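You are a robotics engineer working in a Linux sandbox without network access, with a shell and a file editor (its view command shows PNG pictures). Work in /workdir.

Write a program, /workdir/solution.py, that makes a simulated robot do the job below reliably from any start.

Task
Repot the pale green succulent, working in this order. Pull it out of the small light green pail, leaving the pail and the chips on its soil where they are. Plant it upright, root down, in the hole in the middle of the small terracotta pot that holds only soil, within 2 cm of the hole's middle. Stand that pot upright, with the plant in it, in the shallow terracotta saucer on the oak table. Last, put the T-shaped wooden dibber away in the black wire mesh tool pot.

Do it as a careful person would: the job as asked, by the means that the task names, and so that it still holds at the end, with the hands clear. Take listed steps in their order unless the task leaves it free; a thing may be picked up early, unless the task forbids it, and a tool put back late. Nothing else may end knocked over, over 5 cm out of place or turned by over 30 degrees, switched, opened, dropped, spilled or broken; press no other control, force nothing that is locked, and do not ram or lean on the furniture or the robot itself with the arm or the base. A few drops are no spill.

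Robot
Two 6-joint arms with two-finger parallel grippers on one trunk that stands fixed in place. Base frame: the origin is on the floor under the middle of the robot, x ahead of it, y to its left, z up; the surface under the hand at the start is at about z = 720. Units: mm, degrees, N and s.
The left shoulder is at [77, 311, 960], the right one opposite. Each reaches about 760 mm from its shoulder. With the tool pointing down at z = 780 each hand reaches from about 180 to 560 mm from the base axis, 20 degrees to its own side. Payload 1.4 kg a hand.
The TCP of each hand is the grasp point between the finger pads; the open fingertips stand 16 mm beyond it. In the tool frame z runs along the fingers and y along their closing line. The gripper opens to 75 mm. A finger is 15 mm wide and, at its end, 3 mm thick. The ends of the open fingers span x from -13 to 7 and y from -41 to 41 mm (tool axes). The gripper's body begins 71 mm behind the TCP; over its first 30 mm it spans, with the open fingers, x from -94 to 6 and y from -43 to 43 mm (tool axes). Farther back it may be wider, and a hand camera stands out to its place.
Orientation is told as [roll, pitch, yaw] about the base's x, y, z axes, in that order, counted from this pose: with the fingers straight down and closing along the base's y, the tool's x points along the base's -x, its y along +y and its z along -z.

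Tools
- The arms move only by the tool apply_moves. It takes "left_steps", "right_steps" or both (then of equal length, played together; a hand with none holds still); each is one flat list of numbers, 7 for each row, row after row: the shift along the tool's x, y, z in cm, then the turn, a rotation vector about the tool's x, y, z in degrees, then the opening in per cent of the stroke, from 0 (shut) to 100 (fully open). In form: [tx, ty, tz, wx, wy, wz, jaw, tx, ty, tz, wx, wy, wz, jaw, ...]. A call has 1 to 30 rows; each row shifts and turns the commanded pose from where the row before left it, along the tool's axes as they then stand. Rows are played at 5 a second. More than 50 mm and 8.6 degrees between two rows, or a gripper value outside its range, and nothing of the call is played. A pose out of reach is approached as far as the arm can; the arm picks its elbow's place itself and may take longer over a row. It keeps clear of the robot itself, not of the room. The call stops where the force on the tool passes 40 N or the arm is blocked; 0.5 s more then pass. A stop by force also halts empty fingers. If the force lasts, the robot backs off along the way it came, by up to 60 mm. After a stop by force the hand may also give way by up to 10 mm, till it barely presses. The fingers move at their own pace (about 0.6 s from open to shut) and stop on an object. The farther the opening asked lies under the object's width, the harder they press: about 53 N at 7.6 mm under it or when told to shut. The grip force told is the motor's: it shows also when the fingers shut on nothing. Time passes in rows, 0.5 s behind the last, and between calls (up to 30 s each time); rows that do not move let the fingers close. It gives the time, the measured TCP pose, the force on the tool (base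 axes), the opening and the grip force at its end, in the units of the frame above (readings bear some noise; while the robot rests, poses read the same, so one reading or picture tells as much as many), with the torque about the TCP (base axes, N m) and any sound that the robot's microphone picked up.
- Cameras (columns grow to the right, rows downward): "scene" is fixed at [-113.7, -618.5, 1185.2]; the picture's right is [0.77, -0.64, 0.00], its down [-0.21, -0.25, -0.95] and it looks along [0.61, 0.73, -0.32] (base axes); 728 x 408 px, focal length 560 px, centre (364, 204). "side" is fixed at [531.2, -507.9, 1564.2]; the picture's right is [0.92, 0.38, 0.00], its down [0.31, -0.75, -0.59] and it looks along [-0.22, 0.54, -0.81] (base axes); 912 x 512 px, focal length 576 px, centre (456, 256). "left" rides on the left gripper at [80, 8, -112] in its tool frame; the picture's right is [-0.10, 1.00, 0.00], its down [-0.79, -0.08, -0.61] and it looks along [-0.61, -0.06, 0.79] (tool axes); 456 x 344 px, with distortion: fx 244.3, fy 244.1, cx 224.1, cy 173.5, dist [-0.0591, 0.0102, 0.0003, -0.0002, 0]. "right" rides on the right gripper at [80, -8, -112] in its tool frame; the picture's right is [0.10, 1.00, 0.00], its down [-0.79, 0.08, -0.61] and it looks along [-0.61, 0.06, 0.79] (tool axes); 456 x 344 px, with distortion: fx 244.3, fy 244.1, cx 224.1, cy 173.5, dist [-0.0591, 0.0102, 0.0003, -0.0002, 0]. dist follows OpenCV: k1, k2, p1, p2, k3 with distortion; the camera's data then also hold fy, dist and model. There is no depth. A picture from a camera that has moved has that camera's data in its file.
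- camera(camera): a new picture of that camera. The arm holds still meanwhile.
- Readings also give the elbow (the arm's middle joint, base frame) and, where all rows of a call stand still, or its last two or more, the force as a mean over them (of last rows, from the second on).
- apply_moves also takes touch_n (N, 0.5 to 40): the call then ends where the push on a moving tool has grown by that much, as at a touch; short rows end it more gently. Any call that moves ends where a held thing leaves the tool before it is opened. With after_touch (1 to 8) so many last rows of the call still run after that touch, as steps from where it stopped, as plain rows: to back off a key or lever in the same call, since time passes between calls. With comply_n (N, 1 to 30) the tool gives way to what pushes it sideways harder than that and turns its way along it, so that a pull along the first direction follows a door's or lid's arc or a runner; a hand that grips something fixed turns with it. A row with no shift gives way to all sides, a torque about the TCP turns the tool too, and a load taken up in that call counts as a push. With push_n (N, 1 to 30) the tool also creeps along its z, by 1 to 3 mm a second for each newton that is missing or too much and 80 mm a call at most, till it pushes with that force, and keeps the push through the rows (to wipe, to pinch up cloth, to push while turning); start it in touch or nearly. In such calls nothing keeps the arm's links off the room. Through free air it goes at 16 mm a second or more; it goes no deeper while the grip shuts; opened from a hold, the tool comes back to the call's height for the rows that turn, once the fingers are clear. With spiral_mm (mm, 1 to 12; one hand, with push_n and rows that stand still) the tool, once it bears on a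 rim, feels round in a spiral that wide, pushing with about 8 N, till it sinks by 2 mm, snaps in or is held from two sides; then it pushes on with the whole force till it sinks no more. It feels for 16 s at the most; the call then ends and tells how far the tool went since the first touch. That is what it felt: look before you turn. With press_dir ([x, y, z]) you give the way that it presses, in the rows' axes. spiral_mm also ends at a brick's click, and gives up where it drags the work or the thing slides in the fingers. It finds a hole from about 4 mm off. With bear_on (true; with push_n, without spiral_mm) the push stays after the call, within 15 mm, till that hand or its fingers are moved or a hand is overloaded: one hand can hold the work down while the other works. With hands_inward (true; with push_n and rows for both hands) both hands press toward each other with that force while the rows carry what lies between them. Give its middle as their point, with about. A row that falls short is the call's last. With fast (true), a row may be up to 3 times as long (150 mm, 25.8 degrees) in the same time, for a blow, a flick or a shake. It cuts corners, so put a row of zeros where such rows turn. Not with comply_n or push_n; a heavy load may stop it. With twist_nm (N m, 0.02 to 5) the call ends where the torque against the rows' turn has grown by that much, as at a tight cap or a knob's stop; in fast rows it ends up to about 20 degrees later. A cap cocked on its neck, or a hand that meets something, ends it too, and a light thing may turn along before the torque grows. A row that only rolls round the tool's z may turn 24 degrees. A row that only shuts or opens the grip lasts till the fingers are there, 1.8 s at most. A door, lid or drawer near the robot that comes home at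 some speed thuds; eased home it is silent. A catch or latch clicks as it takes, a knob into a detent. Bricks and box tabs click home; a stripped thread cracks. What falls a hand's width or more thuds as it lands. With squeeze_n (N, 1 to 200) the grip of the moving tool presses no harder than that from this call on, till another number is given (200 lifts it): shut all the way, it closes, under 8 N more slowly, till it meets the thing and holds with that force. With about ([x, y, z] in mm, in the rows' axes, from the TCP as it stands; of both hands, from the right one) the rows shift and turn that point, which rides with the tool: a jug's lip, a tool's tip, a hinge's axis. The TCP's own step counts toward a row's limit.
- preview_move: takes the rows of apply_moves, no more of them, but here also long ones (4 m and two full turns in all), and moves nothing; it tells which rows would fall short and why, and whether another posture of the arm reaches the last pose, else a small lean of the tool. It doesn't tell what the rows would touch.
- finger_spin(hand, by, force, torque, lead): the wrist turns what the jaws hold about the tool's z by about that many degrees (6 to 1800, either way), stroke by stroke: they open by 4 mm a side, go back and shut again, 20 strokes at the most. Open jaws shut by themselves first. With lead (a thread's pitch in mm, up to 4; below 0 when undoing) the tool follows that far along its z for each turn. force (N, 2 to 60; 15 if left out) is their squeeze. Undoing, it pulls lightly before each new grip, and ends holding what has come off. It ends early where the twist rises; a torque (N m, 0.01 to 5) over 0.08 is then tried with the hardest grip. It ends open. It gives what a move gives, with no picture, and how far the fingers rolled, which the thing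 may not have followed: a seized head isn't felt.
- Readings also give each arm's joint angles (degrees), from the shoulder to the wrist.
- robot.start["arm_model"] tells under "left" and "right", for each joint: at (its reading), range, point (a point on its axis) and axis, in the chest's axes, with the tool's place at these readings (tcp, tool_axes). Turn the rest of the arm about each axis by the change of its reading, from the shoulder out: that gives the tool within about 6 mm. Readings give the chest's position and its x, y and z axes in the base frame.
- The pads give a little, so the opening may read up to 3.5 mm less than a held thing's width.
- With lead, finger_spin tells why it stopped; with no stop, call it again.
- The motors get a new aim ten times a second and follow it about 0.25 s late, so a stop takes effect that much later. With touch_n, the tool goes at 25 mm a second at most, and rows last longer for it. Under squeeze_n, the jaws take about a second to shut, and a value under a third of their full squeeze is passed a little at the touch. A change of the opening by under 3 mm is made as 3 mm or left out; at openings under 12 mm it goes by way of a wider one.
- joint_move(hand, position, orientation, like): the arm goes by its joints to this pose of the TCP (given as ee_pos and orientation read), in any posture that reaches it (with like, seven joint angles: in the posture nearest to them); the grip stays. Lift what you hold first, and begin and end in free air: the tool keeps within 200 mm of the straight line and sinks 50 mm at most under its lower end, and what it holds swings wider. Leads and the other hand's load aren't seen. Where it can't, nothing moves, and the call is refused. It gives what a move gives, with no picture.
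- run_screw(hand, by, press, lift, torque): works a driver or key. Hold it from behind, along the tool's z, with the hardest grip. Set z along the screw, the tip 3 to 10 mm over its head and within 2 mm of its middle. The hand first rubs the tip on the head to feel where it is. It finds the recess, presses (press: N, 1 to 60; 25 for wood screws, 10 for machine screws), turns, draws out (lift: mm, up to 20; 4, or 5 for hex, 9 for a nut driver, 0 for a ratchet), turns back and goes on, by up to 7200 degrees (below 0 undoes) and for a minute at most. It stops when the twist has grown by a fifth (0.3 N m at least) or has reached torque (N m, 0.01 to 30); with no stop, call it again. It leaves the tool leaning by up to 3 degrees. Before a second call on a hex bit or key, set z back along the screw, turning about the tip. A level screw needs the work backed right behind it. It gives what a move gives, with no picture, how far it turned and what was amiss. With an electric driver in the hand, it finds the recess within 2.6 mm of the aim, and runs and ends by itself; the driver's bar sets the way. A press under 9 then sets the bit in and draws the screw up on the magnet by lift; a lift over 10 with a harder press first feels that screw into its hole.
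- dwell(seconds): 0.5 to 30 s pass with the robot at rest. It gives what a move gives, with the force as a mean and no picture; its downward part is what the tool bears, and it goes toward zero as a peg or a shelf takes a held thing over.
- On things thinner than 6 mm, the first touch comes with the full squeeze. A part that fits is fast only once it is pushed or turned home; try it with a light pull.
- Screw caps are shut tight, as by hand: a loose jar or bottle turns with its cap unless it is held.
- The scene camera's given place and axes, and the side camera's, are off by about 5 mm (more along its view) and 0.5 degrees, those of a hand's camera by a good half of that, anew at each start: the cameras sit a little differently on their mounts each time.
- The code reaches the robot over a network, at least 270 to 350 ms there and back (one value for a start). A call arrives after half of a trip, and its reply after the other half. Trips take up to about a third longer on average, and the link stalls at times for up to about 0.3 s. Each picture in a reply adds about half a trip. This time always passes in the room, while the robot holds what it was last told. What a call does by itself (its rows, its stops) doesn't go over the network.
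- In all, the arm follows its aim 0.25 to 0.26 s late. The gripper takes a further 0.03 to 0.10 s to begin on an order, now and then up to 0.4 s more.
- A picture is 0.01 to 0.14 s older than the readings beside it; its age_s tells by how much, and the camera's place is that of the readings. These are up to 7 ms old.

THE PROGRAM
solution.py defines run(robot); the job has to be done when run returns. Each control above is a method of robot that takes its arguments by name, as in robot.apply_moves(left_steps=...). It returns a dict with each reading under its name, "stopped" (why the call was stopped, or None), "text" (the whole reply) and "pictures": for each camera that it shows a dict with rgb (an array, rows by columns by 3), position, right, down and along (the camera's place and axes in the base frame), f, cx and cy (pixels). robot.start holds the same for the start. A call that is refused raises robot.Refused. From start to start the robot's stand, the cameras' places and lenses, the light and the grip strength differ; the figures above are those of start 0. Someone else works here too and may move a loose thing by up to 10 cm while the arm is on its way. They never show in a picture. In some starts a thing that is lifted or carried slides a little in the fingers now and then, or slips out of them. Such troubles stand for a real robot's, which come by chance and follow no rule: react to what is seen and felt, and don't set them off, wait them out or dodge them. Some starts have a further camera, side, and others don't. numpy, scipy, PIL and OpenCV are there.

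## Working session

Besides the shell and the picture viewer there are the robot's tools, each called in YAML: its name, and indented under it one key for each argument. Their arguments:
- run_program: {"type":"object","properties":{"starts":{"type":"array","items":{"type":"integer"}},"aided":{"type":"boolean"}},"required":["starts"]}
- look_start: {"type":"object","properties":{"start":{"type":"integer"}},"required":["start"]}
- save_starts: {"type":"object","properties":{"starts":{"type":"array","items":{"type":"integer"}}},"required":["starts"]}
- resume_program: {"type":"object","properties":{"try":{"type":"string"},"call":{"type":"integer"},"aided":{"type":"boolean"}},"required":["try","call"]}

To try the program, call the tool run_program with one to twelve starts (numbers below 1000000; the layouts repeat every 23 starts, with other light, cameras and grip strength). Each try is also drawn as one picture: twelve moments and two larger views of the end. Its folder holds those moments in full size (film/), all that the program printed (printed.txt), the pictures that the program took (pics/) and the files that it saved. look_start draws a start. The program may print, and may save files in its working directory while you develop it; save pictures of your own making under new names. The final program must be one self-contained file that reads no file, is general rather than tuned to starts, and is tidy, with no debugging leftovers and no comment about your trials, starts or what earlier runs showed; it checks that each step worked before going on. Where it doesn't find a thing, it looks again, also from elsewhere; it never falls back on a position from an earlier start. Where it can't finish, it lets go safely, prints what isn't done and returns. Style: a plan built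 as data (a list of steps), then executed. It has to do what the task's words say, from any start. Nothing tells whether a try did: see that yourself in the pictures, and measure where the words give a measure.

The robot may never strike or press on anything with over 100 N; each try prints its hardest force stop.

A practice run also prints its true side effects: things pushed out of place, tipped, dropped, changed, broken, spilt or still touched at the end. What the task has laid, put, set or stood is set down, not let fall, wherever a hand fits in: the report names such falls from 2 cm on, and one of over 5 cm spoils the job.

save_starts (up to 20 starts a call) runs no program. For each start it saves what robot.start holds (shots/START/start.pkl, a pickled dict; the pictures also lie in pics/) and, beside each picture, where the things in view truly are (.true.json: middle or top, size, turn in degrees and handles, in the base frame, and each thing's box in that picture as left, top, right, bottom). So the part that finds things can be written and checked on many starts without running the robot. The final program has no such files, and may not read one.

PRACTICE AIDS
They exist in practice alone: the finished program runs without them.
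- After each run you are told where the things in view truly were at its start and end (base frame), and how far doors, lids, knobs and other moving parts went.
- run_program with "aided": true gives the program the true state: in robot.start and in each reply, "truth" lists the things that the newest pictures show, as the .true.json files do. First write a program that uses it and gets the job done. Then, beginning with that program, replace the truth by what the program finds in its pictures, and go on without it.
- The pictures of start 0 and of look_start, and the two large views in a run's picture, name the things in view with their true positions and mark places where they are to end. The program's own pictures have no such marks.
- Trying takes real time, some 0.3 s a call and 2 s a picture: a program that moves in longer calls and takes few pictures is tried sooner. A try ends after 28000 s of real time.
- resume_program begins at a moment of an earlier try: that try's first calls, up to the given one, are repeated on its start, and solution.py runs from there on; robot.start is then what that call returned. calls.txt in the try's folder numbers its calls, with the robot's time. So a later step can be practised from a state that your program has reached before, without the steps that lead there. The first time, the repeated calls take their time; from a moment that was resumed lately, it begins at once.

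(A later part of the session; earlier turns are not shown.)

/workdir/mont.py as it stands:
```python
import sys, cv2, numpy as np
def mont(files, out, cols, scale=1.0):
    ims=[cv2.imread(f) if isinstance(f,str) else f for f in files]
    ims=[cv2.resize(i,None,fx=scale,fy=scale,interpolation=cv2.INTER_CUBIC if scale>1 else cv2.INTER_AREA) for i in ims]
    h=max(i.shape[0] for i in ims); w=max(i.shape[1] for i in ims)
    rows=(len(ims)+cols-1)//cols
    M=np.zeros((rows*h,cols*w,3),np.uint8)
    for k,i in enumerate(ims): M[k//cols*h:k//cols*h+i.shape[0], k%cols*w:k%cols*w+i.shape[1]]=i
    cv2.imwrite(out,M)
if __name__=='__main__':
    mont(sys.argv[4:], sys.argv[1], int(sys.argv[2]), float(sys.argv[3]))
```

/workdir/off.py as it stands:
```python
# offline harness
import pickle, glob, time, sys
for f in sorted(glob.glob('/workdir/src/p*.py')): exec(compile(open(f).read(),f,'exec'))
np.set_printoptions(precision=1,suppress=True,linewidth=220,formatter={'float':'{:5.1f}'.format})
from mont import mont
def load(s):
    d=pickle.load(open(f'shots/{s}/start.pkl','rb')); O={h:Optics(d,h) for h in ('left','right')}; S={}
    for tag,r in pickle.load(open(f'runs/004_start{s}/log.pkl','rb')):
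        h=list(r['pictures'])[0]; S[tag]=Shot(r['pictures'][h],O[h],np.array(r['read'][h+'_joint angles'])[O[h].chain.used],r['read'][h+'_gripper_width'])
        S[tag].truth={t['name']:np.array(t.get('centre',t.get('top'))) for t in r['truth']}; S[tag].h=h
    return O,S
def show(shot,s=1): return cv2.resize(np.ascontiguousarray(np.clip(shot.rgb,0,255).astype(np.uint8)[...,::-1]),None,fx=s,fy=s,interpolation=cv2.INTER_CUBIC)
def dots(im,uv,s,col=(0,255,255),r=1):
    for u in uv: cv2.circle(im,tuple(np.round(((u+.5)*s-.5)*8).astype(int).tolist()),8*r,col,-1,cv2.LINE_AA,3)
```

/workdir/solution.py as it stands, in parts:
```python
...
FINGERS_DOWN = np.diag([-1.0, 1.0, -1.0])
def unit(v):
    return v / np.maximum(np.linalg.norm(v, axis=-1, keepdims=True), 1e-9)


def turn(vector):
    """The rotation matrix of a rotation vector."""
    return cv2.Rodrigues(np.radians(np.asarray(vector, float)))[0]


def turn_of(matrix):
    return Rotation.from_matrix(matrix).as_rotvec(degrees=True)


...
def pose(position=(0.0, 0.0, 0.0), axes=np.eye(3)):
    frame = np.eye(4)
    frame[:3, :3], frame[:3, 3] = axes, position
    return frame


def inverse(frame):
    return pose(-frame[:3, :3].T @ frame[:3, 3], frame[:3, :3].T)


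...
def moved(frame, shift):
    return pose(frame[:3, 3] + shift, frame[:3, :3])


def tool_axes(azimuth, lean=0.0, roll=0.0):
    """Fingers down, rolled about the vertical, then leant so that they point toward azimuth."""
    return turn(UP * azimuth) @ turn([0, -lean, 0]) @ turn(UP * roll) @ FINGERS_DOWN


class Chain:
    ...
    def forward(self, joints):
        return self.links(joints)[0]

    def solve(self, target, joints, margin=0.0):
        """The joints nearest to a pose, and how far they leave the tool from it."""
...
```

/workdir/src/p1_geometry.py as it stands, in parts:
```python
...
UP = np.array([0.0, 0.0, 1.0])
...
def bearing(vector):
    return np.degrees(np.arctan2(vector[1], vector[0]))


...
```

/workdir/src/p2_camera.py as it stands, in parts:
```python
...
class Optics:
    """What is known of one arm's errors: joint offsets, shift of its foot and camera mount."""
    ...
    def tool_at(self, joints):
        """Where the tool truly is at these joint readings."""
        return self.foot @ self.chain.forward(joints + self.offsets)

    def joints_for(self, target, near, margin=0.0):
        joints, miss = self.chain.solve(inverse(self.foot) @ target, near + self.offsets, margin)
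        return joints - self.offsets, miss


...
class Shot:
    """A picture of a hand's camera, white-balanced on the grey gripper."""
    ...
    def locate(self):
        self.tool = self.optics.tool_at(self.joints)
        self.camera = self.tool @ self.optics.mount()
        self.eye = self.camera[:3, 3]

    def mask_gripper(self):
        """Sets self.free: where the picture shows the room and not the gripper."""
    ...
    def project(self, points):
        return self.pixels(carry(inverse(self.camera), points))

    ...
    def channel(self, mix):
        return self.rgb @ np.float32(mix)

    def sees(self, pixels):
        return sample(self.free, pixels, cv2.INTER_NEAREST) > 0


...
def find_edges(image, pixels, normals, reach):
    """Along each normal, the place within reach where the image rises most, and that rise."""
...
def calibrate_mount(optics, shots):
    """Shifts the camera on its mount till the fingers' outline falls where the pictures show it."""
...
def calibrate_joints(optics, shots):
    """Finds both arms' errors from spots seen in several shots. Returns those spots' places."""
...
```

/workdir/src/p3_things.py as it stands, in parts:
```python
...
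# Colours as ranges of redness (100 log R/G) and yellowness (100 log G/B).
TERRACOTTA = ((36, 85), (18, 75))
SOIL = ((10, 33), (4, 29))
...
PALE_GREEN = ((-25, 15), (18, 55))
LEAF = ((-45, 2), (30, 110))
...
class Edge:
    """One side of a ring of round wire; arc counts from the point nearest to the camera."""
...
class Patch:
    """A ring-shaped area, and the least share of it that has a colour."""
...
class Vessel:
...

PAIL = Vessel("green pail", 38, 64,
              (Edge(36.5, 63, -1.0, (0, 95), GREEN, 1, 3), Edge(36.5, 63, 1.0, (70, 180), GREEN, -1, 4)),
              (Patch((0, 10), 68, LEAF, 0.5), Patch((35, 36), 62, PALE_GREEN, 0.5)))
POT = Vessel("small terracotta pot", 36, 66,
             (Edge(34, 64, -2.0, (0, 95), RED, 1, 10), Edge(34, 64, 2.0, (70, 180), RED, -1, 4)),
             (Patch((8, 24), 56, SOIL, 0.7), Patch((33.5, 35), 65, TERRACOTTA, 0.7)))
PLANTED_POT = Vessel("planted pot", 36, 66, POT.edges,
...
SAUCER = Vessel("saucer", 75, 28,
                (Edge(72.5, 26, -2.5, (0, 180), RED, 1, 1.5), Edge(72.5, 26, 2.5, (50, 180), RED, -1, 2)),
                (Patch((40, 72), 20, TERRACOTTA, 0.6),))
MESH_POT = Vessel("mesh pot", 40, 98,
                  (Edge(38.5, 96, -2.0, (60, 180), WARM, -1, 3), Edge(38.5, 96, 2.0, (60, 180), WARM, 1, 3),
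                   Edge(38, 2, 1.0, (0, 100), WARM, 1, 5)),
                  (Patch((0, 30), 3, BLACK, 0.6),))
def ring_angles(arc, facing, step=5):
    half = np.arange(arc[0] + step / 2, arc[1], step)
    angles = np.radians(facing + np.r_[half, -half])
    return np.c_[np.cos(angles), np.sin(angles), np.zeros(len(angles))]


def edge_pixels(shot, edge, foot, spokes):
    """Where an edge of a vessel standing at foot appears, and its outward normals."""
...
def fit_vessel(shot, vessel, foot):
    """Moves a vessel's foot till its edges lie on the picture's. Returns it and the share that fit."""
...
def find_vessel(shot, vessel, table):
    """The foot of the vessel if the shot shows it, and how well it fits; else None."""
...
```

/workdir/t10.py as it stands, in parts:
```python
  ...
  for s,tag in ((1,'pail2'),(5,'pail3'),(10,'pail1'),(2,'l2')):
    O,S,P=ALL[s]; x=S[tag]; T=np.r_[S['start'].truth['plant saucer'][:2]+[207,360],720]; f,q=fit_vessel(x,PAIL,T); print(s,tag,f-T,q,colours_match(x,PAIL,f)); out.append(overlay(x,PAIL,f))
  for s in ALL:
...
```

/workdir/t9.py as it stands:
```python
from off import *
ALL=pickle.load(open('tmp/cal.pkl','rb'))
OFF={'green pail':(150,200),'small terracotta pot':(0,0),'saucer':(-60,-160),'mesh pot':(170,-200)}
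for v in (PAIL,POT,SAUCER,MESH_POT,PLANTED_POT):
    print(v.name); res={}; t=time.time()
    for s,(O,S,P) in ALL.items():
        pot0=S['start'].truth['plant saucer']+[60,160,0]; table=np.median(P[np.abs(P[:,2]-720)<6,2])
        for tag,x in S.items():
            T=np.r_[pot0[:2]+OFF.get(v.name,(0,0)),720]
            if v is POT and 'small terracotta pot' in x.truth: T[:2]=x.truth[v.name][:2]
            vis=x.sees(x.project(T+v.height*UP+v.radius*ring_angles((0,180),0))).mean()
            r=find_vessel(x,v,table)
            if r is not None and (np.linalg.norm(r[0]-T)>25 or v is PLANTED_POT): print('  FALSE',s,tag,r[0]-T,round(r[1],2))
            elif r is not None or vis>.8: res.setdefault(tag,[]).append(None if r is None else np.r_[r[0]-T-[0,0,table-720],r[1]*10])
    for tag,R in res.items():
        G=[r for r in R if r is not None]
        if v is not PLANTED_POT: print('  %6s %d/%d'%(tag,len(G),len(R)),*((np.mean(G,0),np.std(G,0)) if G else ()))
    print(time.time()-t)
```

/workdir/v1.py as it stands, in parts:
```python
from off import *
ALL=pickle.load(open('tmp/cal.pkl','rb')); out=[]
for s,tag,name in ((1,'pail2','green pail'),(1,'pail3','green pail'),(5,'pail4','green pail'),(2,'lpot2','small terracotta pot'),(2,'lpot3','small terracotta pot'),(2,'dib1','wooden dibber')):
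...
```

View /workdir/tmp/m1.png

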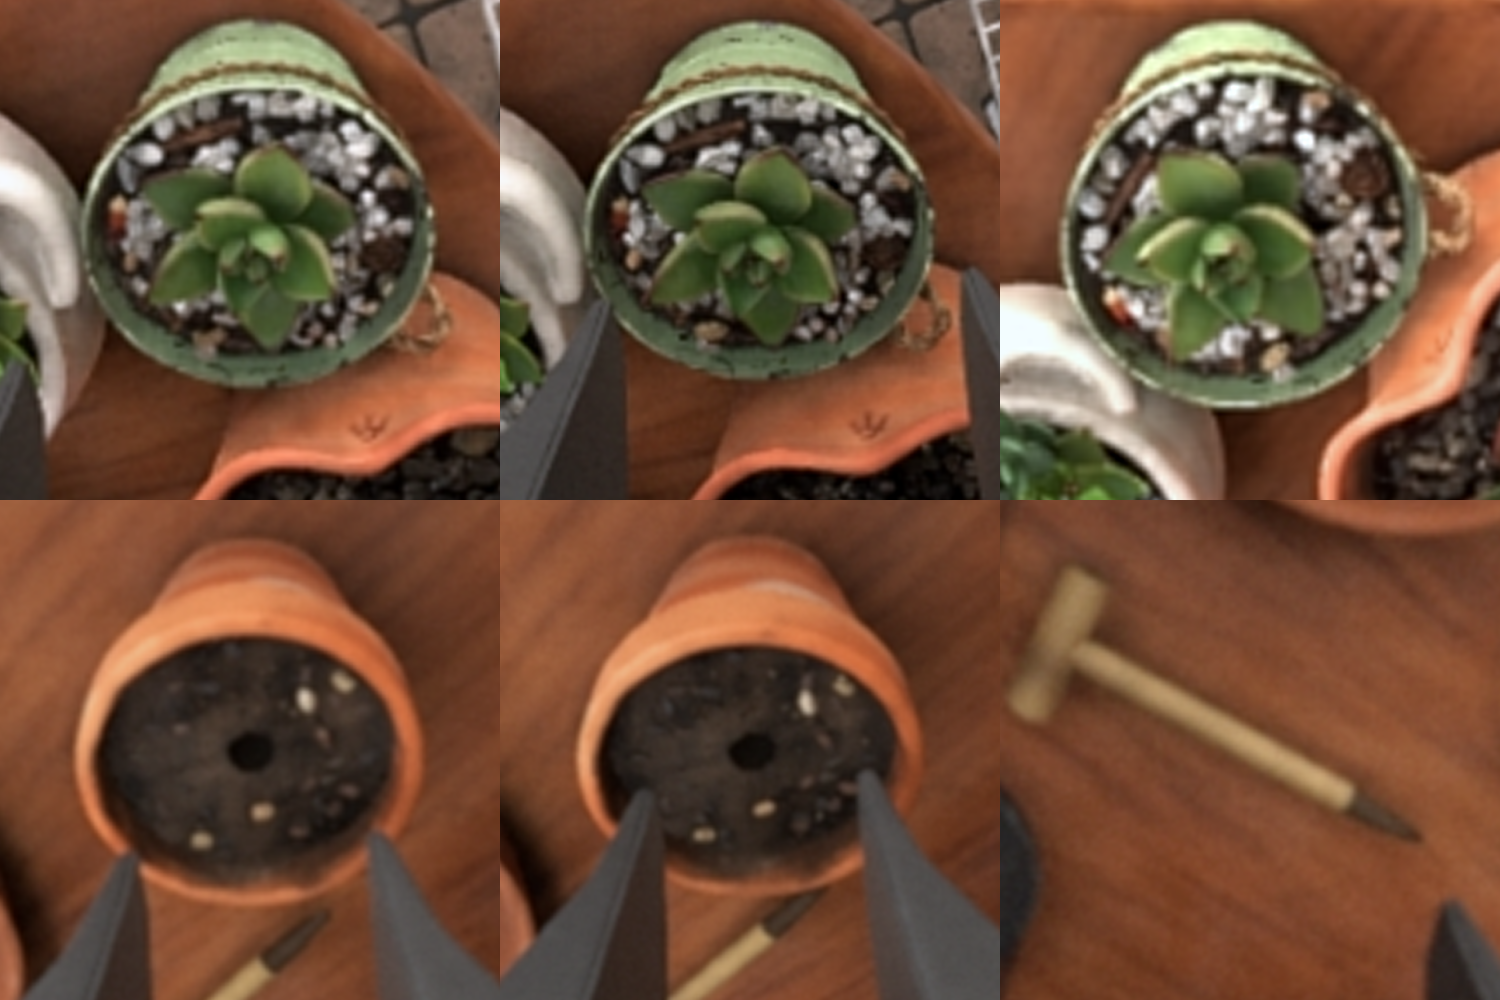

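```bash
cd /workdir && python3 - <<'EOF'
import re
p='src/p3_things.py'; s=open(p).read()
s=s.replace("(Edge(36.5, 63, -1.0, (0, 95), GREEN, 1, 3), Edge(36.5, 63, 1.0, (70, 180), GREEN, -1, 4))","(Edge(35.4, 63, -1.0, (0, 75), GREEN, 1, 3), Edge(35.4, 63, 1.0, (70, 180), GREEN, -1, 4))")
s=s.replace("Patch((35, 36), 62, PALE_GREEN, 0.5)","Patch((34, 35), 62, PALE_GREEN, 0.4)")
s=s.replace("TERRACOTTA = ((36, 85), (18, 75))","TERRACOTTA = ((28, 90), (16, 80))")
s=s.replace("Patch((33.5, 35), 65, TERRACOTTA, 0.7)","Patch((33.5, 35), 65, TERRACOTTA, 0.6)")
open(p,'w').write(s)
EOF
python3 t9.py
```

```text
green pail
  FALSE 1 start [-17.8 -15.9   9.0] 0.77
  FALSE 8 l3 [331.9 -339.7   2.4] 0.68
      s1 3/8 [-11.1 -16.3   2.6   6.4] [  1.3   1.4   2.0   0.6]
      s3 5/8 [-10.8 -16.2   3.9   6.8] [  1.6   2.6   2.2   0.6]
      s4 6/7 [-13.2 -11.8   5.8   6.9] [  2.0   1.7   2.6   0.5]
      s5 1/8 [ -8.0 -11.2  -0.2   6.2] [  0.0   0.0   0.0   0.0]
      l1 8/8 [-14.0   6.3   5.1   8.3] [  1.8   1.8   1.7   0.3]
      l2 8/8 [-13.6   0.6   5.5   8.9] [  2.1   1.6   1.7   0.2]
      l3 4/4 [-13.9  -4.4   7.3   8.3] [  1.5   0.8   1.9   0.5]
   pail1 8/8 [ -9.1   2.1   3.2   8.3] [  0.8   1.0   0.7   0.3]
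   pail2 8/8 [ -7.7   2.2   0.6   8.4] [  0.9   0.9   0.6   0.6]
   pail3 7/8 [ -7.5   2.5  -0.3   8.3] [  1.1   0.7   0.5   0.5]
   pail4 7/8 [ -6.2   3.0   2.7   7.4] [  0.6   1.1   0.7   0.7]
   lpot1 2/2 [-17.3  -4.3   6.8   8.3] [  0.2   0.4   2.0   1.0]
   lpot4 7/7 [-15.9  -8.8   4.2   7.9] [  2.2   1.7   1.8   0.6]
   start 2/2 [-13.0 -11.1   1.3   7.0] [  1.7   0.6   1.4   0.0]
    dib1 0/1
12.896896600723267
small terracotta pot
   start 8/8 [ -3.8  -0.8   0.1   9.9] [  0.5   1.2   0.9   0.3]
      s1 8/8 [ -3.7  -0.9   1.2   9.9] [  0.8   0.7   1.1   0.1]
      s2 8/8 [ -3.7  -0.0  -0.0  10.0] [  0.8   0.6   0.8   0.0]
      s3 8/8 [ -4.5  -0.9   1.5   9.9] [  0.8   0.5   1.0   0.1]
      s4 8/8 [ -4.2   0.6   1.2   9.4] [  0.7   0.7   1.0   0.7]
      s5 7/8 [ -4.0  -0.4   1.1   9.9] [  0.9   1.0   1.3   0.1]
      s6 4/4 [ -4.5  -0.4   0.8   9.0] [  0.6   0.6   1.0   1.0]
    pot1 8/8 [ -4.1   0.1   0.4  10.0] [  0.9   1.1   1.0   0.1]
    pot2 8/8 [ -3.6   0.6   0.5   9.6] [  1.0   1.3   1.1   0.4]
    sau1 4/4 [ -3.3  -0.5   1.2   7.6] [  1.2   0.3   0.7   1.4]
    sau2 1/1 [ -3.6  -0.6   1.1  10.0] [  0.0   0.0   0.0   0.0]
    dib1 8/8 [ -3.4  -0.8   1.7   9.5] [  1.0   0.8   0.8   0.9]
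      l2 8/8 [ -3.4  -1.2   0.4   9.9] [  0.5   0.9   0.6   0.2]
      l3 8/8 [ -3.8  -1.5   0.1  10.0] [  0.8   0.6   0.5   0.1]
   lpot1 8/8 [ -3.5  -1.4   0.2  10.0] [  0.8   0.6   0.3   0.1]
   lpot2 8/8 [ -3.3  -1.0   0.4   9.7] [  1.3   1.0   0.6   0.2]
   lpot3 8/8 [ -3.5  -0.7   0.7   9.1] [  1.4   1.2   0.6   0.6]
   lpot4 8/8 [ -3.7  -1.1   0.2  10.0] [  0.9   0.7   0.5   0.0]
   pail1 4/4 [ -2.1  -1.3  -0.8   7.5] [  0.8   0.6   0.3   1.2]
   pail4 7/7 [ -4.5  -1.1   1.2   9.4] [  0.6   1.5   1.0   0.2]
      l1 1/1 [ -1.1  -2.2  -1.9   9.1] [  0.0   0.0   0.0   0.0]
36.272321939468384
saucer
   start 8/8 [ -4.7  -1.5  -0.9   9.3] [  0.8   1.3   1.1   0.3]
      s1 6/6 [ -4.1   0.5  -2.4   8.6] [  0.2   0.6   0.7   0.9]
      s3 4/4 [ -5.7   0.4  -1.6   7.3] [  0.1   0.1   0.5   1.2]
      s4 2/2 [ -5.9   1.0   1.8   7.3] [  0.0   0.4   0.6   0.3]
      s5 1/1 [ -4.6   1.7  -3.0   7.0] [  0.0   0.0   0.0   0.0]
      s6 8/8 [ -6.6   0.2   5.3   7.4] [  0.9   1.3   2.0   0.9]
    sau1 8/8 [ -4.1  -0.8  -0.6   9.0] [  1.2   1.0   1.0   0.4]
    sau2 8/8 [ -3.5  -0.8   0.0   8.4] [  1.0   1.1   0.9   0.7]
    dib2 8/8 [ -2.1   0.9   4.2   6.7] [  1.0   0.9   1.5   0.4]
      l2 8/8 [ -4.5  -5.9  -3.2   7.6] [  0.8   2.1   2.6   0.4]
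      l3 8/8 [ -5.6  -3.7  -0.8   8.2] [  0.6   1.5   1.4   0.6]
   lpot1 8/8 [ -4.9  -2.4   1.7   8.1] [  1.0   2.4   2.4   1.0]
   lpot2 8/8 [ -4.6  -2.2   1.9   6.8] [  1.1   4.2   2.8   0.6]
   lpot3 8/8 [ -5.1  -3.8   0.8   6.2] [  0.8   5.5   3.4   0.7]
   lpot4 8/8 [ -5.3  -1.1   1.9   7.3] [  0.8   1.1   1.6   0.4]
54.700594425201416
mesh pot
      s1 8/8 [ -8.8  -1.6   1.6   7.0] [  1.4   0.7   1.5   0.6]
      s2 4/4 [ -8.2   1.7   0.8   7.0] [  0.5   0.9   0.5   0.6]
      s3 8/8 [ -8.8  -1.7   3.5   7.7] [  1.2   0.6   1.0   0.6]
      s4 6/6 [ -7.1   3.1   2.6   6.5] [  0.7   1.1   1.3   0.3]
      s5 3/3 [ -6.1  -0.1  -0.8   6.7] [  1.1   0.9   2.0   0.2]
    dib1 7/7 [ -7.0  -1.4   1.8   8.1] [  0.7   0.9   1.0   0.6]
    dib2 5/5 [ -3.4   1.6   1.2   7.2] [  0.9   0.6   0.4   0.2]
   mesh1 8/8 [ -5.3  -1.5   2.2   7.4] [  0.8   0.5   1.0   0.2]
   mesh2 0/7
      s6 6/6 [ -7.6   0.8   1.5   7.3] [  0.5   1.2   1.6   0.4]
      l2 7/7 [ -6.6   2.9  -0.9   6.5] [  2.9   4.6   3.8   0.2]
   lpot1 3/3 [ -3.2  -3.4  -6.1   6.6] [  0.7   0.6   0.2   0.4]
   start 1/1 [-12.4   0.1   4.0   6.4] [  0.0   0.0   0.0   0.0]
   pail1 1/1 [ -7.0   8.2   1.2   6.8] [  0.0   0.0   0.0   0.0]
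58.91418170928955
planted pot
  FALSE 0 pail4 [292.0 212.9   4.9] 0.56
  FALSE 1 s2 [261.2 189.2   3.6] 0.56
  FALSE 2 pail4 [290.2 210.7   7.9] 0.61
  FALSE 4 start [236.3 250.0   2.9] 0.57
32.22361397743225
```

```bash
cd /workdir && cat > t11.py <<'EOF'
from off import *
import dataclasses as dc
ALL=pickle.load(open('tmp/cal.pkl','rb'))
def mv(v,tags,off):
  R=[]
  for s,(O,S,P) in ALL.items():
    T=np.r_[S['start'].truth['plant saucer'][:2]+[60,160]+off,720]; X=[S[t] for t in tags]
    feet=[fit_vessel(x,v,T-[3.5,0,0])[0] for x in X]; D=[]
    for x,f in zip(X,feet):
      for k,e in enumerate(v.edges):
        sp=ring_angles(e.arc,bearing(x.eye-f)); p,n=edge_pixels(x,e,f,sp); q,r=find_edges(e.sign*x.channel(e.mix),p,n,2); ok=(r>e.contrast)&x.sees(p); D.append((x,k,e,sp[ok],q[ok],n[ok]))
    def res(p): return np.concatenate([((edge_pixels(x,dc.replace(e,radius=e.radius+p[3+k]),p[:3],sp)[0]-q)*n).sum(1) for x,k,e,sp,q,n in D if len(sp)]+[p[3:]/30])
    o=least_squares(res,np.r_[T,np.zeros(len(v.edges))],loss='cauchy',f_scale=.5); o.x[:3]-=T; R.append(np.r_[o.x,np.median(np.abs(o.fun))*10])
  print(v.name,np.mean(R,0),np.std(R,0))
mv(PAIL,('l1','l2','pail1','pail2','pail3','pail4','lpot4'),(150,200))
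mv(PAIL,('pail1','pail2','pail3','pail4'),(150,200))
mv(MESH_POT,('s1','s3','dib1','mesh1','dib2'),(170,-200))
mv(SAUCER,('start','sau1','sau2','l3','lpot1'),(-60,-160))
EOF
python3 t11.py
```

```text
green pail [ -3.5   0.3  -7.6   0.6   2.6   3.5] [  0.6   0.8   1.1   0.4   0.2   0.4]
green pail [ -4.7   0.9  -4.8   0.4   1.9   3.2] [  0.6   0.8   1.0   0.4   0.2   0.8]
mesh pot [ -1.7  -1.4  -3.5   0.2   1.2   2.2   5.4] [  1.1   0.6   1.7   0.2   0.3   0.3   0.9]
saucer [ -5.0  -1.3   3.2  -0.5  -0.7   4.9] [  0.6   1.0   1.0   0.3   0.5   0.3]
```

```bash
cd /workdir && cat > v2.py <<'EOF'
from off import *
ALL=pickle.load(open('tmp/cal.pkl','rb')); out=[]
for s,tag in ((1,'lpot4'),(2,'s4'),(1,'l1'),(5,'l2'),(5,'pail4'),(2,'pail2')):
    O,S,P=ALL[s]; x=S[tag]; T=np.r_[S['start'].truth['plant saucer'][:2]+[206.5,360],720]
    c=x.project(T+45*UP); w=60*244/np.linalg.norm(T+45*UP-x.eye); k=500/(2*w); M=np.array([[k,0,250-k*c[0]],[0,k,250-k*c[1]]])
    im=cv2.warpAffine(show(x),M,(500,500),flags=cv2.INTER_CUBIC)
    for r,h,col in((37,64,(0,255,255)),(37,56,(255,0,255))): dots(im,x.project(T+h*UP+r*ring_angles((0,180),0,10))*k+M[:,2],1,col,2)
    out.append(im)
mont(out,'tmp/m1.png',3)
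EOF
rm -f tmp/m1.png; python3 v2.py
```

```text
(no output)
```

View /workdir/tmp/m1.png

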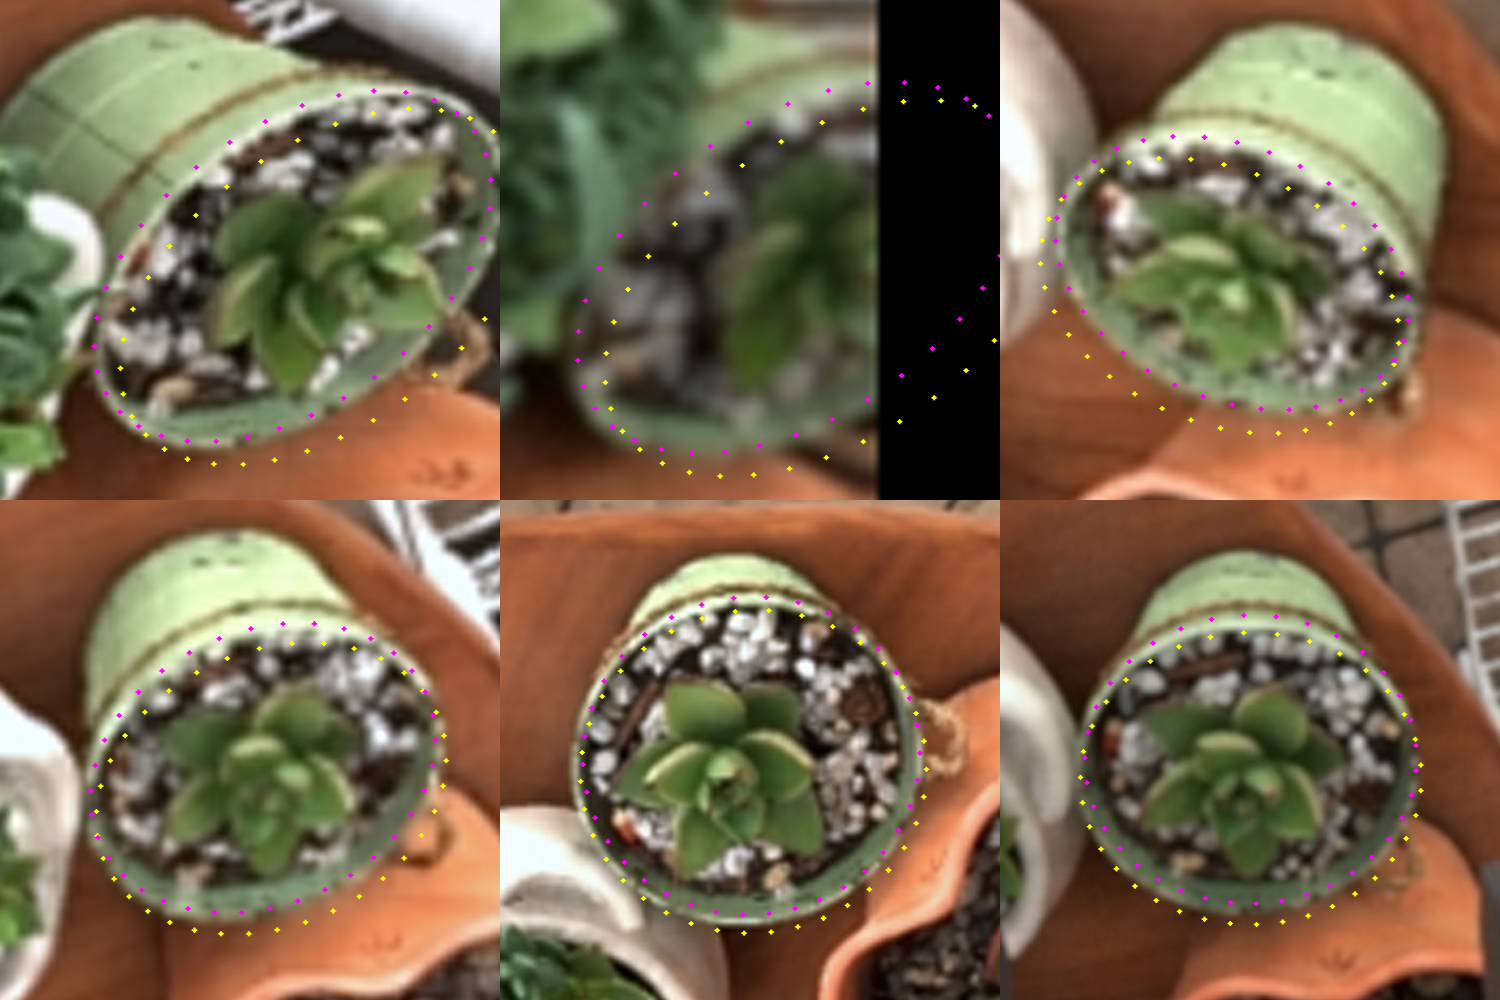

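```bash
cd /workdir && python3 - <<'EOF'
p='src/p3_things.py'; s=open(p).read()
s=s.replace('Vessel("green pail", 38, 64,','Vessel("green pail", 38, 57,')
s=s.replace("Edge(35.4, 63, -1.0, (0, 75), GREEN, 1, 3), Edge(35.4, 63, 1.0, (70, 180), GREEN, -1, 4)","Edge(37, 56, -1.0, (0, 75), GREEN, 1, 3), Edge(38, 56, 1.0, (70, 180), GREEN, -1, 4)")
s=s.replace("Patch((0, 10), 68, LEAF, 0.5), Patch((34, 35), 62, PALE_GREEN, 0.4)","Patch((0, 10), 62, LEAF, 0.5), Patch((36.5, 38), 55, PALE_GREEN, 0.4)")
s=s.replace("""(Edge(38.5, 96, -2.0, (60, 180), WARM, -1, 3), Edge(38.5, 96, 2.0, (60, 180), WARM, 1, 3),
                   Edge(38, 2, 1.0, (0, 100), WARM, 1, 5))""","""(Edge(38.5, 94, -2.0, (60, 180), WARM, -1, 3), Edge(39.5, 94, 2.0, (60, 180), WARM, 1, 3),
                   Edge(40, 0, 1.0, (0, 100), WARM, 1, 5))""")
s=s.replace("Edge(72.5, 26, -2.5, (0, 180), RED, 1, 1.5), Edge(72.5, 26, 2.5, (50, 180), RED, -1, 2)","Edge(72.2, 27, -2.5, (0, 180), RED, 1, 1.5), Edge(72.2, 27, 2.5, (50, 180), RED, -1, 2)")
open(p,'w').write(s)
EOF
cat > src/p5_arm.py <<'EOF'
# ------------------------------------------------------------------------------ moving an arm


class Trouble(Exception):
    """A step did not go as planned."""


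class Arm:
    """One arm, moved by true poses. Friction makes each joint trail its aim, so the aim leads."""

    PLAY = np.array([0.22, 0.8, 0.6, 0.45, 0.35, 0.35])

    def __init__(self, robot, side):
        self.robot, self.side = robot, side
        self.optics = Optics(robot.start, side)
        self.chain = self.optics.chain
        self.shoulder = self.chain.points[0]
        self.joints = self.chain.home
        self.leads = np.array([-self.PLAY, self.PLAY])
        self.jaw = STROKE
        self.note(robot.start)
        self.aim = self.told

    @property
    def tool(self):
        return self.optics.tool_at(self.joints)

    def note(self, reply):
        axes = Rotation.from_euler("xyz", reply[f"{self.side}_orientation"], degrees=True).as_matrix()
        self.told = pose(reply[f"{self.side}_ee_pos"], axes @ FINGERS_DOWN)
        self.joints = self.chain.solve(self.told, self.joints)[0]
        self.opening = reply[f"{self.side}_gripper_width"]
        self.force = np.array(reply[f"{self.side}_contact_force"])

    def facing(self, position, lean=0.0, roll=0.0):
        """A pose whose fingers lean away from the shoulder."""
        return pose(position, tool_axes(bearing(position - self.shoulder), lean, roll))

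    def reaches(self, target):
        near = np.array([bearing(target[:3, 3] - self.shoulder), 35, 90, 55, 90, 0])
        return self.optics.joints_for(target, near, margin=4)[1] < 0.1

    def jump(self, target):
        """Goes by the joints, which also tells exactly what pose is commanded."""
        self.aim = self.chain.forward(self.optics.joints_for(target, self.joints)[0])
        angles = Rotation.from_matrix(self.aim[:3, :3] @ FINGERS_DOWN).as_euler("xyz", degrees=True)
        self.note(self.robot.joint_move(hand=self.side, position=self.aim[:3, 3].tolist(),
                                        orientation=angles.tolist()))

    def path(self, targets, speed):
        """The joints at each row, along straight lines through the targets."""
        here, joints = self.tool, self.joints
        for target in targets:
            shift, swing = target[:3, 3] - here[:3, 3], turn_of(target[:3, :3] @ here[:3, :3].T)
            rows = 1 + int(5 * max(np.linalg.norm(shift), 5 * np.linalg.norm(swing)) / speed)
            for share in np.arange(1, rows + 1) / rows:
                between = pose(here[:3, 3] + share * shift, turn(share * swing) @ here[:3, :3])
                joints, miss = self.optics.joints_for(between, joints)
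                if miss > 3:
                    raise Trouble(f"the {self.side} arm can't reach {between[:3, 3].round()}")
                yield joints
            here = target

    def play(self, aims, **options):
        """Sends commanded poses as rows. Returns why the arm was stopped, or None."""
        for first in range(0, len(aims), 30):
            batch, rows = [self.aim] + aims[first:first + 30], []
            for before, after in zip(batch, batch[1:]):
                step = inverse(before) @ after
                rows += [*step[:3, 3] / 10, *turn_of(step[:3, :3]), 100 * self.jaw / STROKE]
            reply = self.robot.apply_moves(**{f"{self.side}_steps": [float(x) for x in rows]}, **options)
            self.note(reply)
            self.aim = batch[-1]
            if reply["stopped"]:
                self.aim = self.stopped_at(batch)
                return reply["stopped"]
        return None

    def stopped_at(self, aims):
        """After a stop, the commanded pose lies on the rows' line, as far along as the tool got."""
        on_line = []
        for before, after in zip(aims, aims[1:]):
            shift, swing = after[:3, 3] - before[:3, 3], turn_of(after[:3, :3] @ before[:3, :3].T)
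            share = np.clip((self.told - before)[:3, 3] @ shift / max(shift @ shift, 1e-6), 0, 1)
            on_line.append(pose(before[:3, 3] + share * shift, turn(share * swing) @ before[:3, :3]))
        return min(on_line, key=lambda aim: np.linalg.norm((aim - self.told)[:3, 3]))

    def lead(self):
        return self.chain.solve(self.aim, self.joints)[0] - self.joints

    def move(self, *targets, speed=140, free=True, **options):
        """Moves through the targets. Only a move that isn't free may meet something and be stopped."""
        lead, anchor = self.lead(), self.joints
        rising, travel, aims = np.zeros(6, int), np.zeros(6), []
        for joints in self.path(targets, speed):
            moving = np.abs(joints - anchor) > 0.06
            now_rising = np.where(moving, joints > anchor, rising)
            travel = travel * (now_rising == rising) + moving * np.abs(joints - anchor)
            rising, anchor = now_rising, np.where(moving, joints, anchor)
            lead = np.where(moving, self.leads[rising, range(6)], lead)
            aims.append(self.chain.forward(joints + lead))
        stopped = self.play(aims + aims[-1:], **options)
        if stopped and free:
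            raise Trouble(f"the {self.side} arm was {stopped}")
        if free:
            self.leads[rising, range(6)] += 0.5 * np.clip(self.lead() - lead, -0.6, 0.6) * (travel > 0.5)
        return stopped

    def settle(self, target, within=1.0, speed=60):
        """Moves to a pose and corrects what friction leaves over. Heights count half."""
        for _ in range(6):
            self.move(target, speed=speed)
            if np.linalg.norm((target - self.tool)[:3, 3] * [1, 1, 0.5]) < within:
                break

    def set_jaw(self, opening, squeeze=200):
        self.jaw = float(np.clip(opening, 0, STROKE))
        self.play([self.aim] * (5 if self.jaw == 0 else 2), squeeze_n=squeeze)

    def shoot(self):
        picture = self.robot.camera(camera=self.side)["pictures"][self.side]
        return Shot(picture, self.optics, self.joints, self.opening)
EOF
cat > dev_head.py <<'EOF'
# ---- dev logging (not part of the final program)
import pickle
np.set_printoptions(precision=1,suppress=True,linewidth=200)
LOG=[]; _f=open('dev.txt','w')
def say(*a): print(*a,file=_f,flush=True)
class Spy:
    def __init__(s,r): s.r=r; s.start=r.start; s.Refused=r.Refused; s.n=0; s.tag=''; s.truth={}; s.clock=0
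    def __getattr__(s,name):
        f=getattr(s.r,name)
        def g(**k):
            r=f(**k); s.n+=1; s.clock=r.get('clock',s.clock)
            if r.get('pictures') and 'truth' in r: s.truth={t['name']:t for t in r['truth']}
            LOG.append((s.n,s.tag,name,k,{a:b for a,b in r.items() if a!='text' or r.get('stopped') or 'sound' in b or 'heard' in b})); return r
        return g
EOF
cat > exp2.py <<'EOF'
SURVEY={'right':[((330,-200,1000),10,0,0),((330,-60,1000),15,0,0),((400,-200,980),0,0,0),((400,-100,960),0,-40,75),((400,-130,960),20,40,75),((390,-150,940),-10,-60,75)],
 'left':[((330,330,1000),10,0,0),((340,150,1000),10,0,0),((340,0,1000),10,0,0),((380,0,930),0,30,75),((360,40,940),15,-10,75),((420,170,950),10,-45,75)]}
def run(robot):
    robot=Spy(robot)
    try: body(robot)
    finally: pickle.dump((LOG,robot.start),open('log.pkl','wb'))
def body(robot):
    A={h:Arm(robot,h) for h in ('right','left')}; L,R=A['left'],A['right']; shots=[]
    for h,a in A.items():
        for i,(p,lean,roll,jaw) in enumerate(SURVEY[h]):
            T=a.facing(np.array(p,float),lean,roll); a.jaw=jaw
            if i==0: a.jump(T); a.set_jaw(jaw)
            else: a.move(T)
            shots.append(a.shoot()); say(h,i,(a.tool-T)[:3,3])
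        calibrate_mount(a.optics,[x for x in shots if x.optics is a.optics])
        if a is R: a.move(a.facing(np.array([280,-330,1000.])))
    for x in shots: x.locate(); x.mask_gripper()
    P=calibrate_joints([R.optics,L.optics],shots); table=np.median(P[np.abs(P[:,2]-720)<6,2]); say('table',table,R.optics.errors,L.optics.errors)
    def tr(n): t=robot.truth.get(n); return t and (t['centre'],t['tilt'],t['yaw'])
    pail=find_vessel(shots[-1],PAIL,table)[0]; say('pail',pail,tr('green pail'))
    out=unit((pail-L.shoulder)*[1,1,0])
    robot.tag='pail'; L.move(L.facing(pail+[0,0,140]-20*out,10)); x=L.shoot(); pail=find_vessel(x,PAIL,table)[0]; say('pail',pail); pail[2]=table
    G=L.facing(pail+[0,0,55],10); G=G@pose([3,0,-FINGERTIP])
    L.jaw=60; L.settle(moved(G,35*UP)); say('above',(L.tool-moved(G,35*UP))[:3,3]); L.shoot()
    L.move(G,speed=30); say('down',(L.tool-G)[:3,3],L.force); L.shoot()
    L.set_jaw(0,8); say('grip',L.opening,(L.tool-G)[:3,3]); L.shoot(); say(tr('pale green succulent'))
    H=inverse(L.tool)@pose(pail+[0,0,28])
    L.move(moved(G,15*UP),speed=20,free=False); say('up15',L.opening,(L.tool-G)[:3,3],L.force); L.shoot(); say(tr('pale green succulent'),tr('green pail'))
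    L.move(moved(G,60*UP),speed=30,free=False); say('up60',L.opening,(L.tool-G)[:3,3],L.force); L.shoot(); say(tr('pale green succulent'),tr('green pail'))
    pot=find_vessel(shots[-2],POT,table)[0]; say('pot',pot,tr('small terracotta pot'))
    def over(pot,h): return pose(pot+h*UP,turn(UP*(bearing(pot-L.shoulder)-bearing(pail-L.shoulder))))@inverse(H)
    robot.tag='carry'
    L.move(moved(G,130*UP),moved(G,130*UP-110*out),over(pot,150),speed=80); x=L.shoot(); f=find_vessel(x,POT,table); say('pot',f,tr('small terracotta pot'),tr('pale green succulent'))
    if f: pot=f[0]
    robot.tag='low'; L.settle(over(pot,75)); L.shoot(); say(L.opening,tr('small terracotta pot'),tr('pale green succulent'))
    R.jaw=75
    for p,lean in (((pot[0]-20,pot[1]-200,880),55),):
        R.move(R.facing(np.array([330,-250,930.]),20),pose(p,tool_axes(85,lean))); R.shoot()
    L.settle(over(pot,62)); L.shoot(); R.shoot(); say(L.opening,(L.tool@H)[:3,3]-pot,tr('pale green succulent'))
    robot.tag='insert'
    for h in (50,40,33):
        s=L.move(over(pot,h),speed=15,free=False); L.shoot(); R.shoot(); say(h,s,L.opening,(L.tool@H)[:3,3]-pot,L.force,tr('pale green succulent'),tr('small terracotta pot'))
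    L.set_jaw(56); L.shoot(); say(tr('pale green succulent')); L.move(moved(L.tool,60*UP),speed=40); L.shoot(); R.shoot(); say(tr('pale green succulent'))
EOF
cat src/p*.py dev_head.py exp2.py > solution.py; python3 t9.py 2>&1 | grep -A14 'green pail'; python3 - <<'EOF'
import pickle
for s in (0,3):
    print([(tag,[t['centre'][:2] for t in r['truth'] if t['name']=='small terracotta pot']) for tag,r in pickle.load(open(f'/workdir/runs/004_start{s}/log.pkl','rb'))][:10])
EOF
```

```text
green pail
  FALSE 1 mesh2 [366.9 -337.7  -3.0] 0.69
  FALSE 3 mesh2 [367.9 -335.8  -1.1] 0.65
  FALSE 5 mesh2 [366.3 -334.0  -2.1] 0.66
  FALSE 8 s2 [384.9 -338.6 -22.2] 0.62
  FALSE 8 mesh2 [368.7 -335.0  -3.6] 0.69
  FALSE 8 l3 [367.0 -353.2 -10.5] 0.7
      s1 4/8 [  2.1   5.8  -7.7   6.6] [  2.3   1.3   2.6   0.5]
      s3 6/8 [ -1.0   5.3  -6.3   6.6] [  1.4   3.8   2.5   0.6]
      s4 6/7 [ -2.9   3.6  -3.7   7.2] [  1.1   2.0   2.6   0.6]
      s5 0/8
      l1 8/8 [  1.3  -2.0  -6.8   8.3] [  1.1   1.1   1.9   0.3]
      l2 8/8 [  0.7  -0.7  -6.4   9.1] [  1.1   0.9   1.6   0.2]
      l3 4/4 [ -1.3   0.4  -4.4   8.5] [  1.0   0.7   1.7   0.7]
   pail1 8/8 [ -0.7  -0.4  -5.0   8.6] [  0.6   1.0   0.7   0.4]
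[('start', [[400.0, 0.0]]), ('s1', [[400.0, 0.0]]), ('s2', [[400.0, 0.0]]), ('s3', [[400.0, 0.0]]), ('s4', [[400.0, 0.0]]), ('s5', [[400.0, 0.0]]), ('s6', [[400.0, 0.0]]), ('pot1', [[400.0, 0.0]]), ('pot2', [[332.0, -17.0]]), ('sau1', [[332.0, -17.0]])]
[('start', [[400.0, 0.0]]), ('s1', [[400.0, 0.0]]), ('s2', [[400.0, 0.0]]), ('s3', [[400.0, 0.0]]), ('s4', [[400.0, 0.0]]), ('s5', [[400.0, 0.0]]), ('s6', [[400.0, 0.0]]), ('pot1', [[400.0, 0.0]]), ('pot2', [[451.0, 5.0]]), ('sau1', [[451.0, 5.0]])]
```

run_program:
  starts: [2]
  aided: true

```text
start 2: the program ran to its end; ended at 106 s after 67 calls; force stops 0; side effects: none; picture: runs/006_start2/film.png
truly, at the start (base frame, mm): green pail middle [500.0, 200.0, 752.0], turned -90.0 degrees; pale green succulent middle [497.0, 199.0, 773.0], turned -90.0 degrees; planting hole in the small terracotta pot top [350.0, 0.0, 749.0], turned -90.0 degrees; small terracotta pot middle [350.0, 0.0, 753.0], turned -90.0 degrees; plant saucer middle [290.0, -160.0, 734.0], turned -90.0 degrees; wooden dibber middle [430.0, -127.0, 726.0], turned -90.0 degrees; wire mesh tool pot middle [520.0, -200.0, 769.0], turned -90.0 degrees; white planted pot middle [477.0, 108.0, 784.0], turned -90.0 degrees; round terracotta planter middle [574.0, 17.0, 795.0], turned -90.0 degrees; coir tuft middle [515.0, 224.0, 771.0], turned 173.0 degrees; lime succulent middle [639.0, 617.0, 893.0], turned -90.0 degrees; dry leaf middle [589.0, -110.0, 722.0], turned -54.0 degrees; leaf brush middle [445.0, -360.0, 725.0], turned -87.0 degrees; black glazed pot middle [640.0, 620.0, 866.0], turned -90.0 degrees; pebble middle [584.0, 249.0, 800.0], turned -168.0 degrees
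truly, at the end (base frame, mm): green pail middle [501.0, 202.0, 752.0], turned -90.0 degrees; pale green succulent middle [348.0, -6.0, 787.0], turned -93.0 degrees; planting hole in the small terracotta pot top [350.0, 0.0, 749.0], turned -90.0 degrees; small terracotta pot middle [350.0, 0.0, 753.0], turned -90.0 degrees; plant saucer middle [290.0, -160.0, 734.0], turned -90.0 degrees; wooden dibber middle [430.0, -127.0, 726.0], turned -90.0 degrees; wire mesh tool pot middle [520.0, -200.0, 769.0], turned -90.0 degrees; white planted pot middle [477.0, 108.0, 784.0], turned -90.0 degrees; round terracotta planter middle [574.0, 17.0, 795.0], turned -90.0 degrees; leaf brush middle [445.0, -360.0, 725.0], turned -87.0 degrees; coir tuft middle [516.0, 226.0, 771.0], turned 173.0 degrees; bare-root green succulent middle [496.0, -399.0, 727.0], turned -85.0 degrees; dry leaf middle [589.0, -110.0, 722.0], turned -54.0 degrees; red-edged succulent middle [586.0, 203.0, 809.0], turned -90.0 degrees; frilled terracotta pot middle [591.0, 202.0, 767.0], turned -90.0 degrees; bark chip middle [628.0, 176.0, 799.0], turned 155.0 degrees
```

```bash
cd /workdir && cat runs/006_start2/dev.txt; ls runs/006_start2 runs/006_start2/pics
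```

```text
right 0 [ 0.1  0.3 -1.7]
right 1 [-0.4  2.8 -0.9]
right 2 [ 0.4 -2.   0.8]
right 3 [-0.1  0.5 -0.1]
right 4 [-1.4 -1.3 -1.1]
right 5 [0.7 1.2 0.6]
left 0 [ 0.8  0.7 -0.7]
left 1 [-1.6 -1.6 -1. ]
left 2 [ 0.6  1.1 -1. ]
left 3 [-0.5  0.3  0.8]
left 4 [-0.4 -0.2 -1. ]
left 5 [ 1.1 -0.   0.9]
table 720.96380501601 [ 0.   0.2  0.8  2.9 -0.7  0.   0.3  0.4 -0.6 -0.1 -0.4 -0.4] [ 0.3  0.9  0.2  1.  -0.4  1.4 -0.3 -0.4  0.6  0.1 -0.  -0. ]
pail [498.  200.8 717.7] ([500.0, 200.0, 752.0], 0, -90.0)
pail [498.2 199.2 718.1]
above [ 2.4 -0.9  2.8]
down [-2.1  0.6  0.5] [-0.4  0.   3.3]
grip 48.0 [-2.8  1.2 -0.6]
([497.0, 202.0, 773.0], 0, -90.0)
up15 48.0 [-0.4 -0.2 15. ] [ 0.   0.5 -2.2]
([499.0, 201.0, 788.0], 0, -89.0) ([501.0, 202.0, 752.0], 0, -90.0)
up60 48.0 [-0.1  0.2 59.7] [ 0.3 -0.8 -2.4]
([499.0, 201.0, 832.0], 0, -89.0) ([501.0, 202.0, 752.0], 0, -90.0)
pot [346.3  -2.8 722.3] ([350.0, 0.0, 753.0], 0, -90.0)
pot (array([345.8,  -1.9, 721.8]), np.float64(0.975609756097561)) ([350.0, 0.0, 753.0], 0, -90.0) ([346.0, 2.0, 893.0], 1, -123.0)
48.0 ([350.0, 0.0, 753.0], 0, -90.0) ([347.0, 2.0, 817.0], 1, -123.0)
48.0 [ 0.1  0.8 61. ] ([347.0, 2.0, 804.0], 1, -123.0)
50 None 47.7 [ 1.2 -0.7 56.3] [0.7 0.  5. ] ([348.0, 1.0, 799.0], 3, -123.0) ([350.0, 0.0, 753.0], 0, -90.0)
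40 stopped in row 7 (left hand): the held thing left the tool; the commanded pose is now the measured one 34.2 [ 2.   1.4 39.9] [0.  0.6 3.7] ([348.0, -7.0, 789.0], 56, -97.0) ([350.0, 0.0, 753.0], 0, -90.0)
33 None 30.7 [ 1.6  0.7 41.2] [-0.3 -0.1  7.9] ([348.0, -7.0, 789.0], 57, -97.0) ([350.0, 0.0, 753.0], 0, -90.0)
([348.0, -6.0, 787.0], 63, -93.0)
([348.0, -6.0, 787.0], 63, -93.0)
runs/006_start2:
calls.txt
dev.txt
film
film.png
log.pkl
pics
printed.txt
solution.py

runs/006_start2/pics:
000_left.json
000_left.png
000_right.json
000_right.png
000_scene.json
000_scene.png
000_side.json
000_side.png
003_right.json
003_right.png
006_right.json
006_right.png
008_right.json
008_right.png
011_right.json
011_right.png
013_right.json
013_right.png
016_right.json
016_right.png
021_left.json
021_left.png
023_left.json
023_left.png
026_left.json
026_left.png
028_left.json
028_left.png
031_left.json
031_left.png
033_left.json
033_left.png
036_left.json
036_left.png
044_left.json
044_left.png
047_left.json
047_left.png
049_left.json
049_left.png
052_left.json
052_left.png
054_left.json
054_left.png
057_left.json
057_left.png
059_left.json
059_left.png
062_right.json
062_right.png
064_left.json
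064_left.png
065_right.json
065_right.png
067_left.json
067_left.png
069_right.json
069_right.png
071_left.json
071_left.png
072_right.json
072_right.png
075_left.json
075_left.png
076_right.json
076_right.png
078_left.json
078_left.png
081_left.json
081_left.png
082_right.json
082_right.png
```

```bash
cd /workdir && rm -f tmp/m1.png && cd runs/006_start2/pics && python3 ../../../mont.py ../../../tmp/m1.png 4 1.0 044_left.png 047_left.png 049_left.png 054_left.png 057_left.png 059_left.png 062_right.png 064_left.png 065_right.png 067_left.png 069_right.png 072_right.png
```

```text
(no output)
```

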